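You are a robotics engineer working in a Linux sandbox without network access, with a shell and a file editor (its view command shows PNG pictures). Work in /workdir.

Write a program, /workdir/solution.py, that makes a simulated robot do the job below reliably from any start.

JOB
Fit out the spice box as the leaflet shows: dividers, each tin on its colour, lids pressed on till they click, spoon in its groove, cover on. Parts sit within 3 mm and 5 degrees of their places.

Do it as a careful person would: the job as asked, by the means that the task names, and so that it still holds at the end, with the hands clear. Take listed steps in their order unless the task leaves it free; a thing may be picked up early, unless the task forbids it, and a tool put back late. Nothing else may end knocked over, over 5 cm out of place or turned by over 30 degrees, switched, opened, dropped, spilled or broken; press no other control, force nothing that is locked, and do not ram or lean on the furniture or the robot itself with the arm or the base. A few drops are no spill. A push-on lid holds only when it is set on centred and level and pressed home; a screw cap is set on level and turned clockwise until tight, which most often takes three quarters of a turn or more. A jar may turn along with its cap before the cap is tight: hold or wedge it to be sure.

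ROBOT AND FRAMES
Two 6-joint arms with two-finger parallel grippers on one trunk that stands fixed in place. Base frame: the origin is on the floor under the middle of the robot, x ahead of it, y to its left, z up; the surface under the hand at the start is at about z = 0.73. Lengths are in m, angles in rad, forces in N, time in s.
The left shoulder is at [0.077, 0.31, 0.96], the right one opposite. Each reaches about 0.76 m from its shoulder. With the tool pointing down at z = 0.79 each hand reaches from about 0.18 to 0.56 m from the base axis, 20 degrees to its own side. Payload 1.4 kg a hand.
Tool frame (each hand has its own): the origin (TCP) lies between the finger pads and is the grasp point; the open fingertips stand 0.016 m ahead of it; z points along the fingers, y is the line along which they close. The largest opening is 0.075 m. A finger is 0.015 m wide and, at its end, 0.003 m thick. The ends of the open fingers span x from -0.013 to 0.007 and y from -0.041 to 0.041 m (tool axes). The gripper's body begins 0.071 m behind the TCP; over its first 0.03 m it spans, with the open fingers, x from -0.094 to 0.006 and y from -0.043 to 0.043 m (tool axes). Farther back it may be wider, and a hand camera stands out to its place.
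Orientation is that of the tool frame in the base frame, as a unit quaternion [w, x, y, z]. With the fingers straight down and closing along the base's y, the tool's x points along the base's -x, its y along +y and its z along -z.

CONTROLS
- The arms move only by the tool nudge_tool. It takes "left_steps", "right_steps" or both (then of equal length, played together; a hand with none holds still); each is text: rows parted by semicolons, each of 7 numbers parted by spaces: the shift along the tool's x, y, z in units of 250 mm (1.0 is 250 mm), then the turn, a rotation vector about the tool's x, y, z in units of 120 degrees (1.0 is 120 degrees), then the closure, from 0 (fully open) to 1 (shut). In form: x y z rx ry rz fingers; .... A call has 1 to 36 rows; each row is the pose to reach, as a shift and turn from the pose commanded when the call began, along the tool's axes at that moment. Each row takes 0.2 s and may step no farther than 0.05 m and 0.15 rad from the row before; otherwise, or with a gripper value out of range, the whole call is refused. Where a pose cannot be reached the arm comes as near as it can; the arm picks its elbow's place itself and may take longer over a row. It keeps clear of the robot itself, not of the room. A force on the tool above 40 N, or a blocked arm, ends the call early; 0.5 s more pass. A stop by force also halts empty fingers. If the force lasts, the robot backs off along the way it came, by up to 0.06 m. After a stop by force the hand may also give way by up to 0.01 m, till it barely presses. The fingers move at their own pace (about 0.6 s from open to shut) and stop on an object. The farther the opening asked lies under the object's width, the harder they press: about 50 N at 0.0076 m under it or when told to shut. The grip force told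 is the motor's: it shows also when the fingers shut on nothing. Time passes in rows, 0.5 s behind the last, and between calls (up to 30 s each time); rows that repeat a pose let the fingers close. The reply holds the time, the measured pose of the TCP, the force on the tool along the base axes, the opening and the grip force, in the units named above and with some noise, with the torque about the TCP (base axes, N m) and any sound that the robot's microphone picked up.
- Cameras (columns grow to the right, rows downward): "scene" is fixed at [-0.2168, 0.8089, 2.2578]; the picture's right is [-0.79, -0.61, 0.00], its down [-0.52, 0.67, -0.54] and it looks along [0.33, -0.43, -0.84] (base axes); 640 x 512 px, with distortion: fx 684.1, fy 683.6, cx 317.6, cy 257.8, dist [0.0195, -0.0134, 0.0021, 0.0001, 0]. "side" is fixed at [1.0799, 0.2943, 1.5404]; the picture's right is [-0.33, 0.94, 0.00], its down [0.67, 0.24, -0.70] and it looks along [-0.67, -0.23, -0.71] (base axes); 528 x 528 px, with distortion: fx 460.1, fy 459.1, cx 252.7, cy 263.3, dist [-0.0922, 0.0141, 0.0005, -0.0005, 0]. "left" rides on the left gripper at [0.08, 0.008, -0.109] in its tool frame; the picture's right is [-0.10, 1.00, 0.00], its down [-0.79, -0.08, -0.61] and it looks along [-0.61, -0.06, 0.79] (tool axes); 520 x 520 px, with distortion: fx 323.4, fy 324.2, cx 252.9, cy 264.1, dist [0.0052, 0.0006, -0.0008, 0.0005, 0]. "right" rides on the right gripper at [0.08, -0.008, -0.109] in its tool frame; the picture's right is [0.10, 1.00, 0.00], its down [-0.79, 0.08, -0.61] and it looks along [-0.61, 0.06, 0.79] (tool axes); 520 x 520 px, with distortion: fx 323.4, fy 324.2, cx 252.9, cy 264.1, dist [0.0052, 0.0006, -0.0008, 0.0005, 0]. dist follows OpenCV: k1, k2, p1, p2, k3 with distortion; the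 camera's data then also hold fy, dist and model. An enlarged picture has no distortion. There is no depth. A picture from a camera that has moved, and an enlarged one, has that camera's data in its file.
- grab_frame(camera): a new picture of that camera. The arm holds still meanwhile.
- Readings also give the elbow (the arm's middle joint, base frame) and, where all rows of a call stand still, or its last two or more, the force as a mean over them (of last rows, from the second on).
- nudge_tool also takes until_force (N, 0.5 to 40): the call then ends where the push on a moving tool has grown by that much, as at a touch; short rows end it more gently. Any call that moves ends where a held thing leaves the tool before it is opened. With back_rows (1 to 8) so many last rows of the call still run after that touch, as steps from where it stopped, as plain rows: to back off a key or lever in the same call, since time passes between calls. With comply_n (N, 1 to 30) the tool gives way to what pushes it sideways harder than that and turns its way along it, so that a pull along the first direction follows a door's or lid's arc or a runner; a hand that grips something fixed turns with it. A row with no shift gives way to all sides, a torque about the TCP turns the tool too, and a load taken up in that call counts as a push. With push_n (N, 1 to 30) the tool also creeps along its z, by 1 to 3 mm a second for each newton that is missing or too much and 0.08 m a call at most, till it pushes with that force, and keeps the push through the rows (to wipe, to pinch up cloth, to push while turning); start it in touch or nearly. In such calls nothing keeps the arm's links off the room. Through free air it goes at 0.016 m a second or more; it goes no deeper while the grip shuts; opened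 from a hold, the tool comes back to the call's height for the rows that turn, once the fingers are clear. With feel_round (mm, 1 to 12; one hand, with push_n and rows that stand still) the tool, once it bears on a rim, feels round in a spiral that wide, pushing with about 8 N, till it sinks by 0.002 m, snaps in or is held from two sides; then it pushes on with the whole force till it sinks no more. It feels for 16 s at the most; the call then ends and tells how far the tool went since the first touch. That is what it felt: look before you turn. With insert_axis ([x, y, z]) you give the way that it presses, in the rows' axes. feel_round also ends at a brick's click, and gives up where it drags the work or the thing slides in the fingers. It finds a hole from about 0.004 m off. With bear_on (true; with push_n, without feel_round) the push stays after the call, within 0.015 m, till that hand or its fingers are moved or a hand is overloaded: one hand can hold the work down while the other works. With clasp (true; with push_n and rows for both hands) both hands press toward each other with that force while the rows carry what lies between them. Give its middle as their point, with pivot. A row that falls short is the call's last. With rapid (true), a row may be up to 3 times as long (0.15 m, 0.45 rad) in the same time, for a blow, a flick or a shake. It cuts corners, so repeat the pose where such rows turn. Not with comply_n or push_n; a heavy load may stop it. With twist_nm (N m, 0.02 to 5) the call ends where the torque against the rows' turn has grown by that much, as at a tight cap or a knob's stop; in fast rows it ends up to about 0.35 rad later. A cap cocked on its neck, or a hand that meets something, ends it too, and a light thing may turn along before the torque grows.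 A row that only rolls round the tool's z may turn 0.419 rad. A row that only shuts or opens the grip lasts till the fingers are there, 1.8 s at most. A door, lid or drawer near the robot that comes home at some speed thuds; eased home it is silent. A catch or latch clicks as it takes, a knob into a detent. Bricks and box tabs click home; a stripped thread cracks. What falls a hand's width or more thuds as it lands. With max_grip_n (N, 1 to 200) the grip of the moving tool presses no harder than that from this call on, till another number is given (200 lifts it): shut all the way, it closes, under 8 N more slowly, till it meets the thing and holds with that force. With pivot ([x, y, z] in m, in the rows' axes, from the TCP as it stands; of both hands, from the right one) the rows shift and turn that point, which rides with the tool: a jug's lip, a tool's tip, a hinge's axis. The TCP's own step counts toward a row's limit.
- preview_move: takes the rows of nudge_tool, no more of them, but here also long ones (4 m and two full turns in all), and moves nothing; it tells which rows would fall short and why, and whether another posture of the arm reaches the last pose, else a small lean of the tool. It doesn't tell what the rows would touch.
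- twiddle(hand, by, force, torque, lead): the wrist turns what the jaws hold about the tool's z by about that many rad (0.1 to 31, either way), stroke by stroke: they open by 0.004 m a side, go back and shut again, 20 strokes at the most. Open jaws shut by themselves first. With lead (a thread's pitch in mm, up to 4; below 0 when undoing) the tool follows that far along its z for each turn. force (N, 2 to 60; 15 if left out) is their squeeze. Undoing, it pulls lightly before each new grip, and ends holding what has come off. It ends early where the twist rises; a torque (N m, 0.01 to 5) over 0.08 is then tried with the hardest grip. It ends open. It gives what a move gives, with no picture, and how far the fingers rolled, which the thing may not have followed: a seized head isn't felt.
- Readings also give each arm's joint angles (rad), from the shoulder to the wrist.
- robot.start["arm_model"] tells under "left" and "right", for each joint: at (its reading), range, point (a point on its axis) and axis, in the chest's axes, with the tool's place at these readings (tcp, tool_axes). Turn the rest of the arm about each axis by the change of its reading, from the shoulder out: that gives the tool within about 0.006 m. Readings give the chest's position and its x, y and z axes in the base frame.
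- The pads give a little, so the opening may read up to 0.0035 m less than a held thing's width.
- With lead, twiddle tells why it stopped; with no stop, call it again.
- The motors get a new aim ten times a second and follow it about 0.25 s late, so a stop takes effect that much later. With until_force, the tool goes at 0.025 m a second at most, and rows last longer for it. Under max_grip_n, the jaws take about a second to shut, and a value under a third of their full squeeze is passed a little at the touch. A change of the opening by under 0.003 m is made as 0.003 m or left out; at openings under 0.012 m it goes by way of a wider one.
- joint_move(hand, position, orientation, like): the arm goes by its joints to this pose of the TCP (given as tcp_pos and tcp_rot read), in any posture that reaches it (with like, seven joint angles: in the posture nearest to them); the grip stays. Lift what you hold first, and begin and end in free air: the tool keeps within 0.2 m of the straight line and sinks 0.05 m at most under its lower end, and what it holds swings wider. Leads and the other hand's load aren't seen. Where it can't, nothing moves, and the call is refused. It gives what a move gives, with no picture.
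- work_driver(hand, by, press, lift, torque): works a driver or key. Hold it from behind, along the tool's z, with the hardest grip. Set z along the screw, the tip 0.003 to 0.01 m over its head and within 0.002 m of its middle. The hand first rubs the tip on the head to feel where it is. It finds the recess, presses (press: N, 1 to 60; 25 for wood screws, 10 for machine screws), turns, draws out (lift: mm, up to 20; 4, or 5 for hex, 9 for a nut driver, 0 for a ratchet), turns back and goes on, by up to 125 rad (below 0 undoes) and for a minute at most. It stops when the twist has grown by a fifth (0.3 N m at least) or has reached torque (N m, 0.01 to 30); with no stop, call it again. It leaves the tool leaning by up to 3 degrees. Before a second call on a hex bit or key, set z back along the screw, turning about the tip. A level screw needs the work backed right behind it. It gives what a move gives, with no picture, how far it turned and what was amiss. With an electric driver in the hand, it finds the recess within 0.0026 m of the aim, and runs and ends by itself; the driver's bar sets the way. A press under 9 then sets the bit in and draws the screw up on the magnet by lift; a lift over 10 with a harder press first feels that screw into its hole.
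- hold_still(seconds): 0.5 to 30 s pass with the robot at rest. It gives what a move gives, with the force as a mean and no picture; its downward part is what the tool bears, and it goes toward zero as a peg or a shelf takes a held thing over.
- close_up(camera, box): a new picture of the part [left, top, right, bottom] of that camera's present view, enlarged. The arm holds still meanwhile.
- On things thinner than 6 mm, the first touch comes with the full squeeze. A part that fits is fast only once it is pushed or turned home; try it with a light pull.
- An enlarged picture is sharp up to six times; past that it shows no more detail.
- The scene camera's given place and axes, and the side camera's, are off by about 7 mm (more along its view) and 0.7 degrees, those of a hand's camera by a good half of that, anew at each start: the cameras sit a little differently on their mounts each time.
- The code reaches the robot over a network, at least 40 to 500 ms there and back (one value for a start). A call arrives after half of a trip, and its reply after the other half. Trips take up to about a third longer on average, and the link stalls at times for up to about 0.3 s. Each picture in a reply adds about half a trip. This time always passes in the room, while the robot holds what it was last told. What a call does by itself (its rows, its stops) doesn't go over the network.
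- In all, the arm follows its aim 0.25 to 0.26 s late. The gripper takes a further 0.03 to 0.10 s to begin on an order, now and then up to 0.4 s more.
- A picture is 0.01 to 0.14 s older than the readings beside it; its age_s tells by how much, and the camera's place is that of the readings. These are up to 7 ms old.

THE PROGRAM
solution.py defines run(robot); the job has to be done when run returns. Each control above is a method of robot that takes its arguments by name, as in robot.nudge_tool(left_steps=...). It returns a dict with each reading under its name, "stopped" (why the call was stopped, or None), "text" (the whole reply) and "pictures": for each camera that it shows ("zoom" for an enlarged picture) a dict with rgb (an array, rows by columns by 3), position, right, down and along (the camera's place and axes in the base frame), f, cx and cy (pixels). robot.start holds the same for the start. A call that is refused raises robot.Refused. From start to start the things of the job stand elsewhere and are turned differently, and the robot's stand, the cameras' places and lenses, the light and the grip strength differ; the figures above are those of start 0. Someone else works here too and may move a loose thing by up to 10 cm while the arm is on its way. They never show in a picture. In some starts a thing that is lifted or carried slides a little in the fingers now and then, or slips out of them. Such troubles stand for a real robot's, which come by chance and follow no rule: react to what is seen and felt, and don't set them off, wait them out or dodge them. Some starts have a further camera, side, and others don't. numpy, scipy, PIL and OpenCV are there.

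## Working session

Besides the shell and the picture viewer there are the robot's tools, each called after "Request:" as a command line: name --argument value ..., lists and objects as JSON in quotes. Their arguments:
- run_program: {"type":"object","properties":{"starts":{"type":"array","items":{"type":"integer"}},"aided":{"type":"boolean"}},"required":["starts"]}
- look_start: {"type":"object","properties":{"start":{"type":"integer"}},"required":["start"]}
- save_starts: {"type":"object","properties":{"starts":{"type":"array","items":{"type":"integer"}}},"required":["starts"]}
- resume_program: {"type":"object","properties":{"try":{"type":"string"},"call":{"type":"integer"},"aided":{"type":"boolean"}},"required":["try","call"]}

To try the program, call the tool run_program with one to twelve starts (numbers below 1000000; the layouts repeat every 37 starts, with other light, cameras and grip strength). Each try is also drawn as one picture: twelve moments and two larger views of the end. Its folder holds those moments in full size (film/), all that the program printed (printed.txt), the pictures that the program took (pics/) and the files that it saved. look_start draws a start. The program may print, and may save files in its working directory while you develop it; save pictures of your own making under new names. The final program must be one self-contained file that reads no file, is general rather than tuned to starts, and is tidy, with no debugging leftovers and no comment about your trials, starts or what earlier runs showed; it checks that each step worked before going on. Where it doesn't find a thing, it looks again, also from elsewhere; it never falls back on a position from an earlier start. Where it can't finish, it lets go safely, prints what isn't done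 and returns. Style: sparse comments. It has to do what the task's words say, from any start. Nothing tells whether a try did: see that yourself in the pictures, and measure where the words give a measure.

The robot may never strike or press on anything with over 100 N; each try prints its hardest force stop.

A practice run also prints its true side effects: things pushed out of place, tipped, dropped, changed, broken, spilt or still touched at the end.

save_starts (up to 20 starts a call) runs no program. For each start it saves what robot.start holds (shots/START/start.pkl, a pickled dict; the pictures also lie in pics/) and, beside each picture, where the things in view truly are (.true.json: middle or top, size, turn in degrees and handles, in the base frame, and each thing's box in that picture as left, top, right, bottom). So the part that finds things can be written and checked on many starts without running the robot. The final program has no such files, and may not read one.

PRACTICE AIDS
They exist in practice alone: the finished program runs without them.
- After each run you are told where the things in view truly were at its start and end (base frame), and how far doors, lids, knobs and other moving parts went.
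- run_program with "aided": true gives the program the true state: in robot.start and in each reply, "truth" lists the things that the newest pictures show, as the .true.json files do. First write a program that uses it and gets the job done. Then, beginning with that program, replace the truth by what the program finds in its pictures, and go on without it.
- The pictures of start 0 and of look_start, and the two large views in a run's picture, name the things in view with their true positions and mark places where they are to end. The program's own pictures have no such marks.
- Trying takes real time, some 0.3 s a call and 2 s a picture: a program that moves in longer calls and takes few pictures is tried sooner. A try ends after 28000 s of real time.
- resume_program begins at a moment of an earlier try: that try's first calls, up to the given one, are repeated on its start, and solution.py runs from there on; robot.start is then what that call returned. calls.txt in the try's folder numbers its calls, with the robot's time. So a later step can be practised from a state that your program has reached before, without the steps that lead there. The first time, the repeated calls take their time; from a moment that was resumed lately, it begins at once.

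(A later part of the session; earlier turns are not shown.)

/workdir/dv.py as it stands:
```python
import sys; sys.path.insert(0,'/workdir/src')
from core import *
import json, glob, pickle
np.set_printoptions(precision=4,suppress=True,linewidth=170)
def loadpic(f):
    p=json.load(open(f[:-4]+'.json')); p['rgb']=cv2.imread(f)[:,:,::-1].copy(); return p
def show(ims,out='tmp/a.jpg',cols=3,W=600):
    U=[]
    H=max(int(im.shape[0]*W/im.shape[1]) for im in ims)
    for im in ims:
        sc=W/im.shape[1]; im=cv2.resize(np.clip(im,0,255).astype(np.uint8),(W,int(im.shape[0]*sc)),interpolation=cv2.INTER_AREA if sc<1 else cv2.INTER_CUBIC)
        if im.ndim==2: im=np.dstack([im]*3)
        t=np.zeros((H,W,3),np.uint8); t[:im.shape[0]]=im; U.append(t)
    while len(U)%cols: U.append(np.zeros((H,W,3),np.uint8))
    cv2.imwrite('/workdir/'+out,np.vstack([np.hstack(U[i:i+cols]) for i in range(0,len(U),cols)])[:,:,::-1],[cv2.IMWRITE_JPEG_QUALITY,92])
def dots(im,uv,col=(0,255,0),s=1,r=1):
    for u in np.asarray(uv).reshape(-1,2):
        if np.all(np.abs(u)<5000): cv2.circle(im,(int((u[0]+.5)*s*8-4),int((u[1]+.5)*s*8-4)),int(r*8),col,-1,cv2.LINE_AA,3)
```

```bash
cd /workdir; cat tmp/tile.py; cat tmp/ba.py; cat tmp/kin0.py; ls shots/4 shots/4/pics; python -c "
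import json;d=json.load(open('shots/4/pics/000_scene.true.json'));print(json.dumps(d)[:3000])"; cat solution.py
```

```text
import sys, cv2, numpy as np
out=sys.argv[1]; cols=int(sys.argv[2]); W=int(sys.argv[3]); fs=sys.argv[4:]
T=[]
for f in fs:
    im=cv2.imread(f); sc=W/max(im.shape[:2]); im=cv2.resize(im,None,fx=sc,fy=sc,interpolation=cv2.INTER_AREA if sc<1 else cv2.INTER_CUBIC)
    T.append((im,f))
H=max(t.shape[0] for t,_ in T)
U=[]
for im,f in T:
    t=np.zeros((H,W,3),np.uint8); t[:im.shape[0],:im.shape[1]]=im[:H,:W]
    cv2.putText(t,f.split('/')[-1][:-4],(3,15),0,0.5,(0,255,255),1); U.append(t)
while len(U)%cols: U.append(np.zeros((H,W,3),np.uint8))
cv2.imwrite(out,np.vstack([np.hstack(U[i:i+cols]) for i in range(0,len(U),cols)]))
import sys; sys.path.insert(0,'/workdir')
from dv import *
from scipy.optimize import least_squares
import scipy.sparse as sp
B=flat(0.484,0.146,0.73,np.radians(-81))
cols={'red':(1,1),'yellow':(0,1),'green':(-1,1),'blue':(1,0),'black':(0,0),'purple':(-1,0)}
def blobs(v):
    hsv=cv2.cvtColor(cv2.GaussianBlur(v.rgb,(0,0),1),cv2.COLOR_RGB2HSV_FULL).astype(float); H=hsv[...,0]*360/256;S=hsv[...,1]/255;V=hsv[...,2]
    M={'red':((H<8)|(H>355))&(S>.6)&(V>110),'yellow':(H>44)&(H<60)&(S>.62),'green':(H>100)&(H<160)&(S>.35),'blue':(H>200)&(H<230)&(S>.55),'purple':(H>250)&(H<290)&(S>.35),'black':(S<.35)&(V<90)}
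    out={}
    for k,m in M.items():
        n,l,st,c=cv2.connectedComponentsWithStats(cv2.morphologyEx(m.astype(np.uint8),cv2.MORPH_OPEN,np.ones((5,5))))
        i,j=cols[k]; e=v.project(apply(B,[i*.06,-0.013+j*.06,0.006]))
        c=[(np.linalg.norm(c[a]-e),c[a]) for a in range(1,n) if 500<st[a,4]<20000]
        if c and min(x[0] for x in c)<v.f[0]*.16: out[k]=min(c,key=lambda x:x[0])[1]
    return out
def edges(v,Tc,g,L):
    dx,dy,r=g; a=np.linspace(0,2*np.pi,72,endpoint=False); O=[]
    for k,(i,j) in cols.items():
        c=np.array([i*dx,(j-.5)*dy,0]); d=np.c_[np.cos(a),np.sin(a),0*a]
        uv=v.pixels(apply(Tc,c+r*d)); t=unit(v.pixels(apply(Tc,c+r*d+1e-4*np.cross(UP,d)))-uv); n=np.c_[-t[:,1],t[:,0]]
        n*=np.sign(np.sum(n*(uv-uv.mean(0)),1))[:,None]
        s=np.arange(-L,L+.01,.5); pr=v.sample(uv[:,None]+n[:,None]*s[None,:,None])
        gr=np.linalg.norm(pr[:,2:]-pr[:,:-2],axis=2); b=np.clip(gr.argmax(1),1,gr.shape[1]-2); ii=np.arange(len(a))
        # centroid of the peak
        w=np.maximum(gr-0.4*gr[ii,b][:,None],0)*(np.abs(np.arange(gr.shape[1])[None]-b[:,None])<6); off=(w*s[1:-1]).sum(1)/(w.sum(1)+1e-9)
        out=v.sample(uv+n*(off[:,None]+2.5)); inn=v.sample(uv+n*(off[:,None]-2.5)); med=np.median(inn,0)
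        ok=v.inside(uv,L+2)&(out[:,0]>90)&(out[:,1]>.8*out[:,0])&(out[:,2]>.5*out[:,0])&(out[:,2]<.8*out[:,0])&(np.linalg.norm(unit(inn)-unit(med),axis=1)<.1)&(gr[ii,b]>10)
        O.append(np.c_[np.full(len(a),i),np.full(len(a),j-.5),d[:,:2],uv+n*off[:,None],n][ok])
    return np.vstack(O)
def res(v,Tc,g,O):
    P=np.c_[O[:,0]*g[0]+g[2]*O[:,2],O[:,1]*g[1]+g[2]*O[:,3],0*O[:,0]]
    return np.sum((v.pixels(apply(Tc,P))-O[:,4:6])*O[:,6:8],1)
if __name__=='__main__':
    V=[];g=np.array([.06,.06,.023])
    for f in sorted(glob.glob('runs/007_start4/pics/*.png'))[4:]:
        v=View(loadpic(f)); v.name=f[-12:-4]; b=blobs(v); b.pop('black',None)
        if len(b)<4: print(f,'few',list(b)); continue
        P=np.array([[cols[k][0]*.06,(cols[k][1]-.5)*.06,0] for k in b]); U=np.array(list(b.values()))
        T0=inv(v.T)@B@flat(0,0.017,0.006)
        x=least_squares(lambda x:np.r_[(v.pixels(apply(T0@twist(x),P))-U).ravel(),x[3:]*30],np.zeros(6),loss='soft_l1').x; Tc=T0@twist(x)
        for L in (12,8,5,4):
            O=edges(v,Tc,g,L); r=least_squares(lambda x:res(v,Tc@twist(x),g,O),np.zeros(6),loss='cauchy',f_scale=L/8); Tc=Tc@twist(r.x)
        v.Tc=Tc; v.O=O; V.append(v)
    for it in range(2):
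        for v in V: v.O=edges(v,v.Tc,g,4)
        def F(x): return np.concatenate([res(v,v.Tc@twist(x[3+6*i:9+6*i]),(.06,x[0],x[1] if 'zoom' in v.name else x[2]),v.O) for i,v in enumerate(V)])
        S=sp.hstack([np.ones((sum(len(v.O) for v in V),3)),sp.block_diag([np.ones((len(v.O),6)) for v in V])])
        r=least_squares(F,np.r_[g[1],g[2],g[2],np.zeros(6*len(V))],jac_sparsity=S,loss='cauchy',f_scale=.3,x_scale='jac'); g=np.r_[.06,r.x[:2]]
        for i,v in enumerate(V): v.Tc=v.Tc@twist(r.x[3+6*i:9+6*i])
        print(r.x[:3]*1000,np.median(np.abs(r.fun)))
    for v in V:
        W=v.told@v.Tc; print(v.name,len(v.O),'%.2f'%np.median(np.abs(res(v,v.Tc,g,v.O))),untwist(inv(B)@W)*[1e3,1e3,1e3,57.3,57.3,57.3])
    pickle.dump(V,open('tmp/ba.pkl','wb'))
import sys; sys.path.insert(0,'/workdir')
from dv import *
from scipy.optimize import least_squares
class Kin:
    def __init__(s,d,h):
        m=d['arm_model'][h]; idx=[0,1,3,4,5,6]
        s.P=np.array(m['point'])[idx]+[0,0,.96]; s.A=unit(np.array(m['axis'])[idx]); s.at=np.array(m['at'])[idx]; s.rng=np.array(m['range'])[idx]
        s.M=frame(np.array(m['tcp'])+[0,0,.96],orthonormal(np.array(m['tool_axes']).T))
        s.mount=inv(s.M)@View(d['pictures'][h]).told
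    def chain(s,q):
        T=np.eye(4); out=[]
        for i in range(6):
            R=rot(s.A[i]*(q[i]-s.at[i])); T=T@frame(s.P[i]-R@s.P[i],R); out.append(T)
        return out
    def fk(s,q): return s.chain(q)[-1]@s.M
    def ik(s,T,q):
        return least_squares(lambda q:untwist(inv(T)@s.fk(q))*[1,1,1,.2,.2,.2],q).x
    def torque(s,q):
        C=s.chain(q); P=np.array([apply(C[i],s.P[i]) for i in range(6)]); A=np.array([C[i][:3,:3]@s.A[i] for i in range(6)])
        T=C[-1]@s.M
        com=[P[0],(P[1]+P[2])/2,(P[2]+P[3])/2,(P[3]+P[4])/2,P[5],apply(T,[-.03,0,-.11])]; m=[0,1.4,.98,.46,.35,.7]
        return np.array([sum(A[i]@np.cross(com[j]-P[i],[0,0,-9.81*m[j]]) for j in range(i,6)) for i in range(6)])
if __name__=='__main__':
    d=pickle.load(open('shots/4/start.pkl','rb')); K=Kin(d,'left'); print(K.mount)
    V=[v for v in pickle.load(open('tmp/ba.pkl','rb')) if 'left' in v.name]
    Q=np.array([K.ik(v.told@inv(K.mount),np.array([.3,1,.8,1.2,1.57,0])) for v in V]); TAU=np.array([K.torque(q) for q in Q])
    print(np.c_[Q,TAU][:12].round(2))
    S=np.sign(np.diff(np.vstack([K.at,Q]),axis=0))
    def model(x,i,use):
        dq=x[:6]+(x[15:21]*TAU[i] if 'c' in use else 0)+(x[21:27]*S[i] if 'b' in use else 0)+(x[33:39]*np.tanh(TAU[i]/.05) if 'g' in use else 0)+(x[39:45]*(Q[i]-Q.mean(0)) if 's' in use else 0)
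        return (twist(x[27:33]) if 'B' in use else np.eye(4))@K.fk(Q[i]+dq)@K.mount@twist(x[6:12])
    for use in ('','c','cb','cg','cB','cs','cbg','cbgBs'):
        def F(x):
            W=flat(.484+x[12],.146+x[13],.74,np.radians(-81)+x[14])@flat(0,.01825)
            return np.r_[np.concatenate([untwist(inv(model(x,i,use)@v.Tc)@W)*[1e3,1e3,1e3,200,200,200] for i,v in enumerate(V)]),x[:6]*3,x[6:9]*100,x[9:12]*30,x[12:15]*[1e3,1e3,100],x[15:21]*10,x[21:27]*3,x[27:33]*30,x[33:]*3]
        r=least_squares(F,np.zeros(45)); e=r.fun[:6*len(V)].reshape(-1,6)/[1,1,1,200/57.3,200/57.3,200/57.3]; x=r.x
        print(use,'rms',e.std(0).round(2),'\n dq',(x[:6]*57.3).round(2),'he',(x[6:12]*[1e3,1e3,1e3,57.3,57.3,57.3]).round(2),'box',(x[12:15]*[1e3,1e3,57.3]).round(2),'\n c',(x[15:21]*57.3).round(2),'b',(x[21:27]*57.3).round(2),'g',(x[33:39]*57.3).round(2),'B',(x[27:33]*[1e3,1e3,1e3,57.3,57.3,57.3]).round(2),'s',(x[39:]*57.3).round(2))
shots/4:
pics
start.pkl

shots/4/pics:
000_left.json
000_left.png
000_left.true.json
000_right.json
000_right.png
000_right.true.json
000_scene.json
000_scene.png
000_scene.true.json
000_side.json
000_side.png
000_side.true.json
{"time_s": 0.0, "things": [{"name": "spice box", "centre": [0.484, 0.146, 0.749], "size": [0.199, 0.176, 0.038], "yaw": -81.0, "tilt": 0, "foot_top_z": [0.73, 0.768], "box": [241, 210, 358, 314]}, {"name": "long divider", "centre": [0.434, 0.4, 0.749], "size": [0.18, 0.005, 0.026], "yaw": -96.0, "tilt": 0, "foot_top_z": [0.736, 0.762], "box": [243, 336, 303, 443]}, {"name": "short divider", "centre": [0.4, 0.404, 0.749], "size": [0.12, 0.005, 0.026], "yaw": -96.0, "tilt": 0, "foot_top_z": [0.736, 0.762], "box": [275, 358, 314, 434]}, {"name": "short divider", "centre": [0.366, 0.408, 0.749], "size": [0.12, 0.005, 0.026], "yaw":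 -96.0, "tilt": 0, "foot_top_z": [0.736, 0.762], "box": [296, 366, 335, 444]}, {"name": "cardamom tin", "centre": [0.415, -0.057, 0.751], "size": [0.047, 0.047, 0.042], "yaw": -157.0, "tilt": 0, "foot_top_z": [0.73, 0.772], "box": [358, 178, 382, 208]}, {"name": "ginger tin", "centre": [0.329, -0.024, 0.751], "size": [0.047, 0.047, 0.042], "yaw": 174.0, "tilt": 0, "foot_top_z": [0.73, 0.772], "box": [395, 198, 421, 230]}, {"name": "cinnamon tin", "centre": [0.449, -0.307, 0.751], "size": [0.047, 0.047, 0.042], "yaw": -38.0, "tilt": 0, "foot_top_z": [0.73, 0.772], "box": [374, 106, 395, 133]}, {"name": "cloves tin", "centre": [0.577, -0.134, 0.751], "size": [0.047, 0.047, 0.042], "yaw": -117.0, "tilt": 0, "foot_top_z": [0.73, 0.772], "box": [295, 140, 318, 169]}, {"name": "pepper tin", "centre": [0.347, -0.154, 0.751], "size": [0.047, 0.047, 0.042], "yaw": 54.0, "tilt": 0, "foot_top_z": [0.73, 0.772], "box": [402, 155, 427, 185]}, {"name": "fennel tin", "centre": [0.353, -0.333, 0.751], "size": [0.047, 0.047, 0.042], "yaw": 35.0, "tilt": 0, "foot_top_z": [0.73, 0.772], "box": [422, 107, 430, 111]}, {"name": "steel spice spoon", "centre": [0.302, 0.193, 0.733], "size": [0.108, 0.021, 0.006], "yaw": -122.0, "tilt": 0, "foot_top_z": [0.73, 0.736], "box": [369, 291, 418, 328]}, {"name": "spice box cover", "centre": [0.61, 0.471, 0.768], "size": [0.199, 0.176, 0.075], "yaw": 87.0, "tilt": 0, "foot_top_z": [0.73, 0.805], "box": [50, 314, 233, 482]}, {"name": "tin lid", "centre": [0.504, -0.015, 0.742], "size": [0.052, 0.05, 0.024], "yaw": -102.0, "tilt": 0, "foot_top_z": [0.73, 0.754], "box": [308, 194, 333, 214]}, {"name": "tin lid", "centre": [0.491, -0.132, 0.742], "size": [0.052, 0.05, 0.024], "yaw": -90.0, "tilt": 0, "foot_top_z": [0.73, 0.754], "box": [332, 160, 356, 179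]}, {"name": "tin lid", "centre": [0.48, -0.219, 0.742], "size": [0.052, 0.05, 0.024], "yaw": -111.0, "tilt": 0, "foot_top_z": [0.73, 0.754], "box": [349, 137, 372, 154]}, {"name": "tin lid", "centre": [0.62, -0.056, 0.742], "size": [0.052, 0.05, 0.024], "yaw": -82.0, "tilt": 0, "foot_top_z": [0.73, 0.754], "box": [263, 170, 287, 188]}]}
import sys; sys.path.insert(0,'/workdir')
from dev1 import *
def run(robot):
    D=Dev(robot); h='left'; K=D.K[h]; out=[]
    D.jm('right',frame([0.3,-0.35,0.97],DOWN))
    T=frame([0.44,0.146,0.84],pointing(0,.1)); D.jm(h,T); q=K.ik(T)
    def meas(tag):
        r=D.call('close_up',camera=h,box=[0,0,100,100]); qm=K.ik(View(r['pictures']['zoom']).told@inv(MOUNT[h])); qm=qm+np.linalg.solve(K.jacobian(qm),np.r_[(View(r['pictures']['zoom']).told@inv(MOUNT[h]))[:3,3]-K.fk(qm)[:3,3],0,0,0])
        out.append((tag,D.last['t'],q.copy(),qm,D.last[h+'_wrist_force'],D.last[h+'_moment'])); print(tag,D.last['t'],((q-q0)*1e3).round(1),((qm-q)*1e3).round(1))
    q0=q.copy()
    D.call('hold_still',seconds=2); meas('init')
    for step,n in ((.002,10),(-.002,14),(.002,6),(.01,1),(-.01,1),(.03,1),(-.03,1),(.005,1),(-.005,1)):
        for i in range(n):
            q=q+step*np.array([1,1,-1,1,1,1]); D.rows(h,[K.fk(q)]*6); meas('s')
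    rng=np.random.default_rng(0)
    for i in range(8):
        q=q0+rng.uniform(-.03,.03,6)
        amp=[.016,.008][i%2]
        D.rows(h,[K.fk(q)]*3+[K.fk(q+amp*(1-k/12)*(-1)**(k//2)*np.array([1,1,-1,1,1,1])) for k in range(12)]+[K.fk(q)]*5); meas('dither')
    pickle.dump(out,open('id.pkl','wb'))
```

View /workdir/start0/pics/000_side.png

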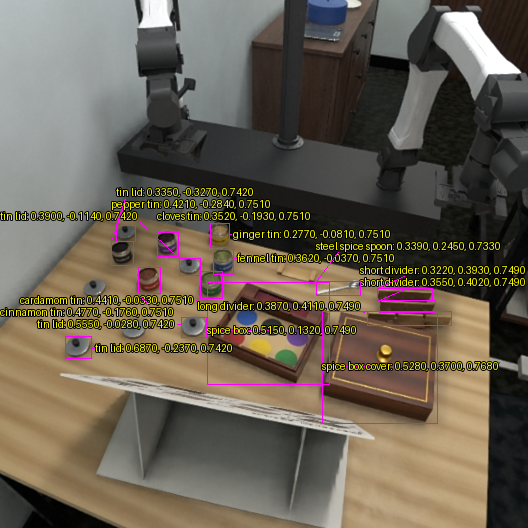

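```bash
cd /workdir; ls runs/007_start4/pics | grep png | head -80 | tr '\n' ' '; ls runs/009_start4/pics | grep png | tr '\n' ' '; P=runs/009_start4/pics; python tmp/tile.py tmp/a.jpg 4 400 $P/006_*.png $P/007_*.png $P/011_*.png $P/017_*.png $P/022_*.png $P/054_*.png $P/069_*.png $P/075_*.png $P/080_*.png $P/085_*.png $P/093_*.png $P/106_*.png
```

```text
000_left.png 000_right.png 000_scene.png 000_side.png 006_left.png 007_zoom.png 010_left.png 011_zoom.png 015_left.png 016_zoom.png 019_left.png 021_zoom.png 025_left.png 026_zoom.png 035_left.png 036_zoom.png 042_left.png 043_zoom.png 047_left.png 048_zoom.png 051_left.png 052_zoom.png 059_left.png 060_zoom.png 064_left.png 065_zoom.png 069_left.png 070_zoom.png 073_left.png 077_left.png 083_left.png 087_left.png 090_left.png 094_left.png 100_left.png 104_left.png 107_left.png 111_left.png 114_left.png 118_left.png 121_left.png 125_left.png 129_left.png 132_left.png 138_left.png 141_left.png 000_left.png 000_right.png 000_scene.png 000_side.png 006_left.png 007_zoom.png 011_left.png 012_zoom.png 017_left.png 018_zoom.png 022_left.png 023_zoom.png 027_left.png 028_zoom.png 032_left.png 033_zoom.png 037_left.png 038_zoom.png 042_left.png 043_zoom.png 046_left.png 047_zoom.png 048_zoom.png 054_left.png 055_zoom.png 059_left.png 060_zoom.png 064_left.png 065_zoom.png 069_left.png 070_zoom.png 075_left.png 076_zoom.png 080_left.png 081_zoom.png 085_left.png 086_zoom.png 089_left.png 090_zoom.png 093_left.png 094_zoom.png 096_left.png 097_zoom.png 099_left.png 100_zoom.png 103_left.png 104_zoom.png 106_left.png 107_zoom.png 112_zoom.png 113_zoom.png 117_zoom.png 118_zoom.png 122_zoom.png 123_zoom.png 126_zoom.png 127_zoom.png 131_zoom.png 132_zoom.png 
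```

View /workdir/tmp/a.jpg

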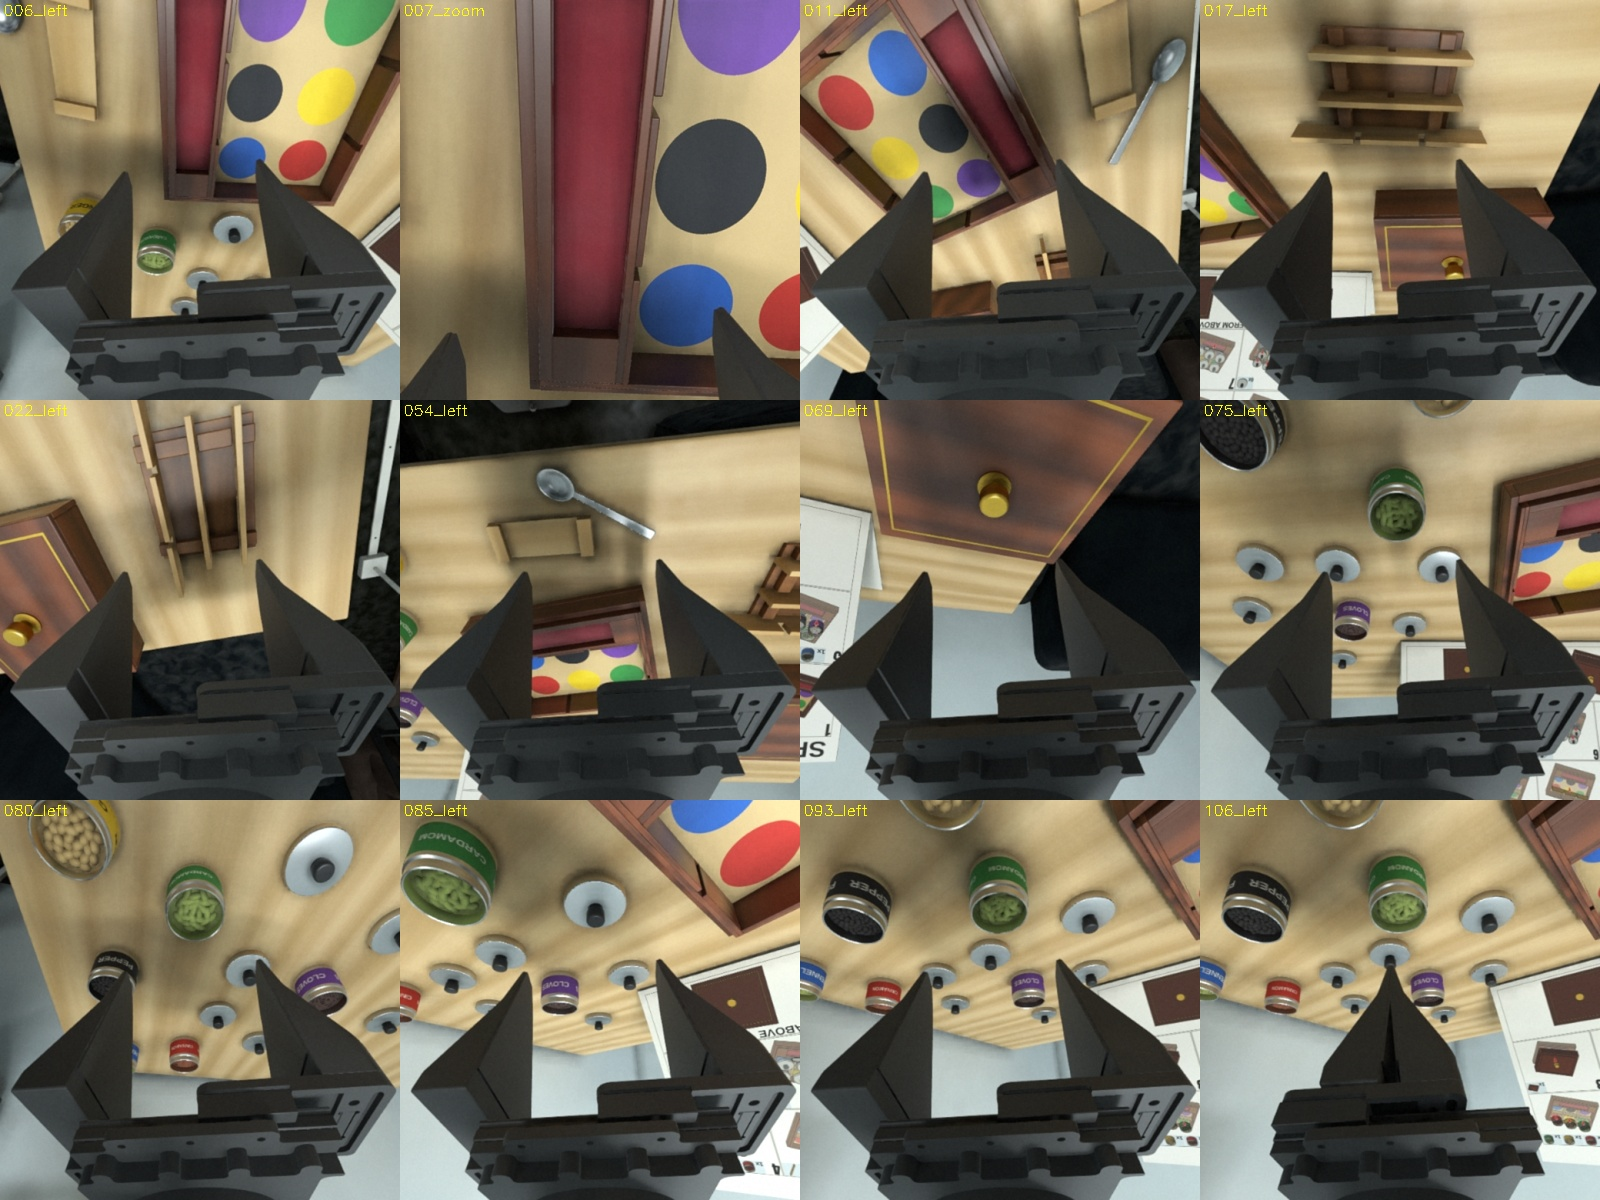

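```bash
cd /workdir; cat > tmp/f1.py <<'E'
import sys; sys.path.insert(0,'/workdir')
from dv import *
P='runs/009_start4/pics/'
ims=[]
for n in ('093','096','099','106'):
    im=loadpic(P+n+'_left.png')['rgb'].astype(float)
    im=255*(im/255)**.55
    c=cv2.resize(im[190:420,0:520],None,fx=1.7,fy=1.7,interpolation=cv2.INTER_CUBIC)
    ims.append(c)
show(ims,cols=2,W=884)
for n in ('094','097','100','104','107'):
    j=json.load(open(P+n+'_zoom.json')); print({k:j[k] for k in j if k in('f','cx','cy','box','position')})
E
python tmp/f1.py; P=runs/009_start4/pics; python tmp/tile.py tmp/b.jpg 4 420 $P/094_*.png $P/097_*.png $P/104_*.png $P/107_*.png $P/112_*.png $P/117_*.png $P/122_*.png $P/131_*.png
```

```text
{'position': [0.2945, 0.0347, 0.9118], 'f': 647.3, 'cx': 245.9, 'cy': 228.0}
{'position': [0.2949, 0.035, 0.9118], 'f': 647.3, 'cx': 245.9, 'cy': 228.0}
{'position': [0.2951, 0.0351, 0.9119], 'f': 647.3, 'cx': 245.9, 'cy': 228.0}
{'position': [0.295, 0.0357, 0.9121], 'f': 647.3, 'cx': 245.9, 'cy': 228.0}
{'position': [0.2947, 0.0356, 0.9122], 'f': 647.3, 'cx': 245.9, 'cy': 228.0}
```

View /workdir/tmp/a.jpg

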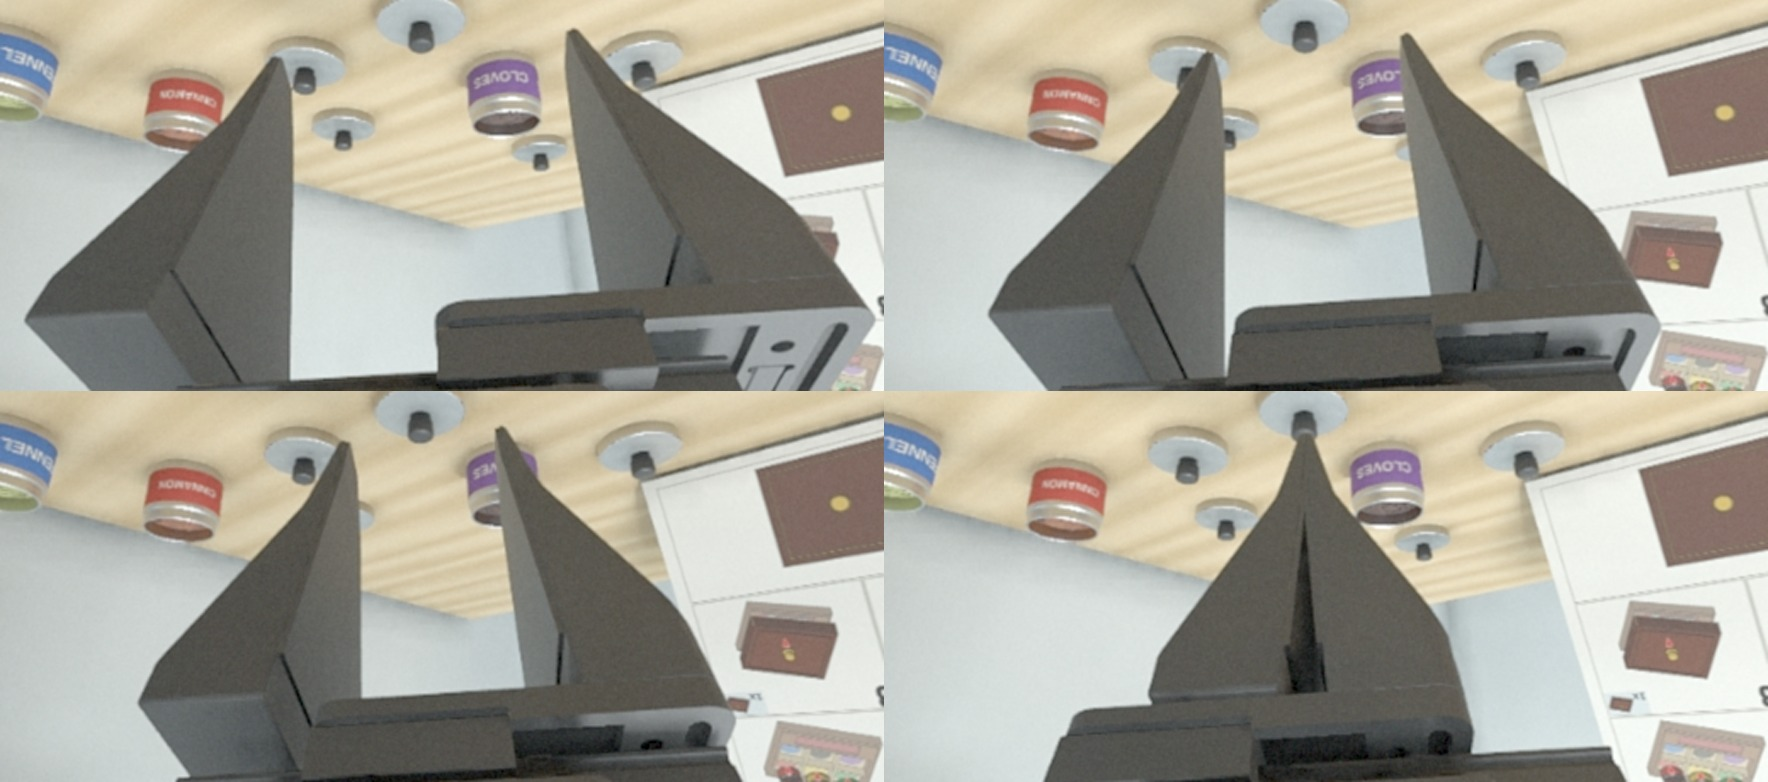

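View /workdir/tmp/b.jpg

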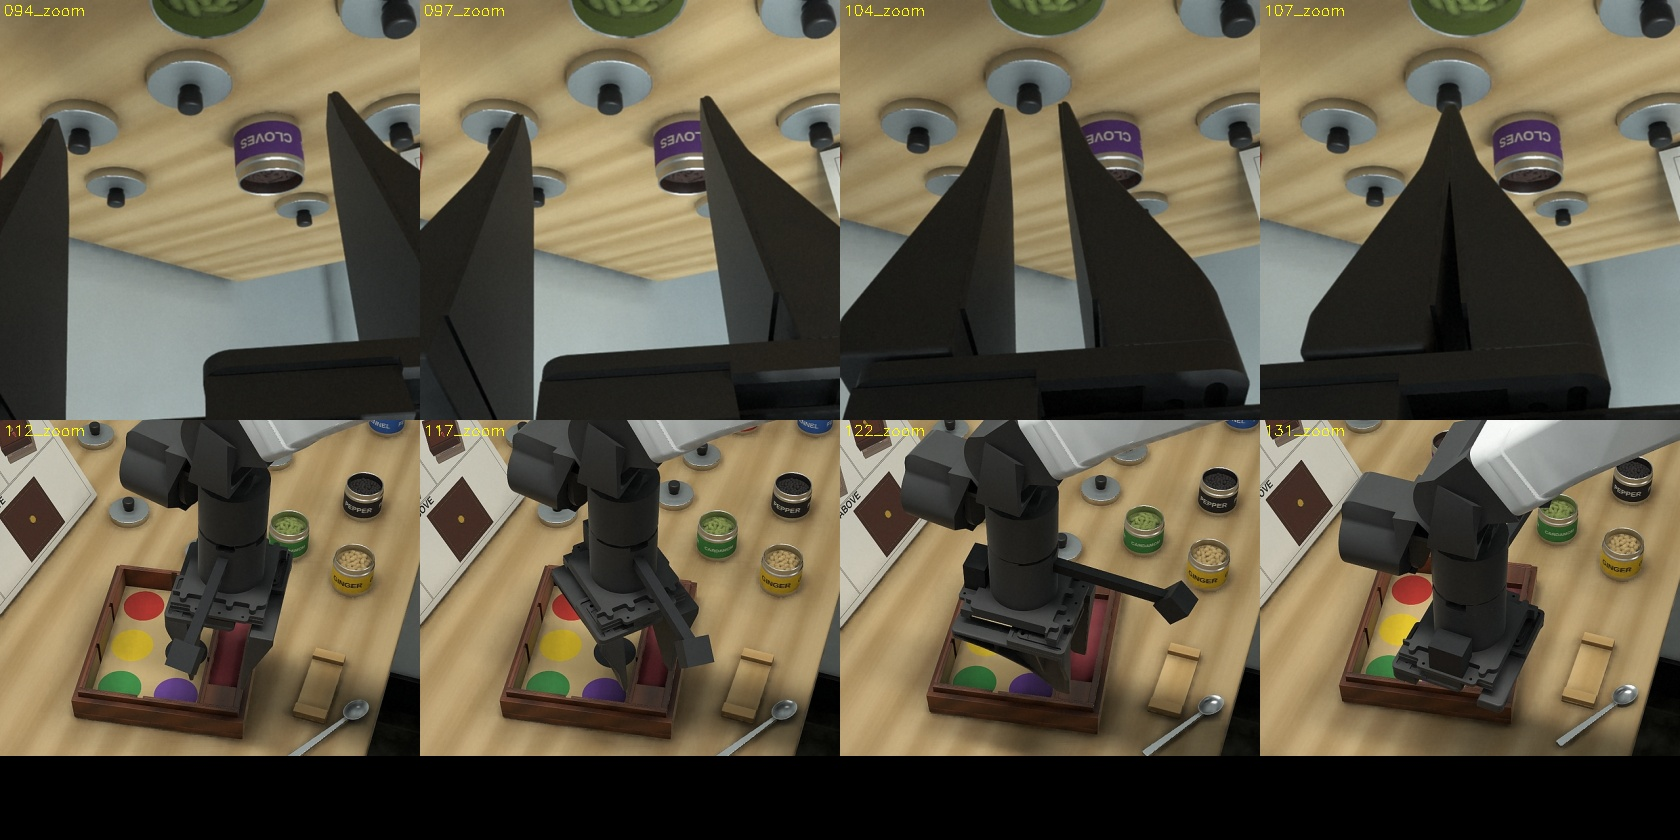

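```bash
cd /workdir; P=runs/009_start4/pics; python tmp/tile.py tmp/b.jpg 4 420 $P/076_*.png $P/081_*.png $P/090_*.png $P/086_*.png $P/070_*.png $P/055_*.png $P/060_*.png $P/065_*.png $P/018_*.png $P/023_*.png $P/033_*.png $P/043_*.png; python - <<'E'
import json,glob,numpy as np
for s in range(40):
    T=json.load(open(f'/workdir/shots/{s}/pics/000_scene.true.json'))['things']
    print(s,min(t['foot_top_z'][0] for t in T),end='; ')
E
```

```text
0 0.73; 1 0.73; 2 0.73; 3 0.73; 4 0.73; 5 0.73; 6 0.728; 7 0.73; 8 0.73; 9 0.73; 10 0.728; 11 0.727; 12 0.73; 13 0.728; 14 0.73; 15 0.73; 16 0.73; 17 0.728; 18 0.73; 19 0.73; 20 0.721; 21 0.73; 22 0.73; 23 0.73; 24 0.73; 25 0.73; 26 0.729; 27 0.73; 28 0.73; 29 0.73; 30 0.73; 31 0.73; 32 0.73; 33 0.73; 34 0.73; 35 0.729; 36 0.73; 37 0.73; 38 0.73; 39 0.73; 
```

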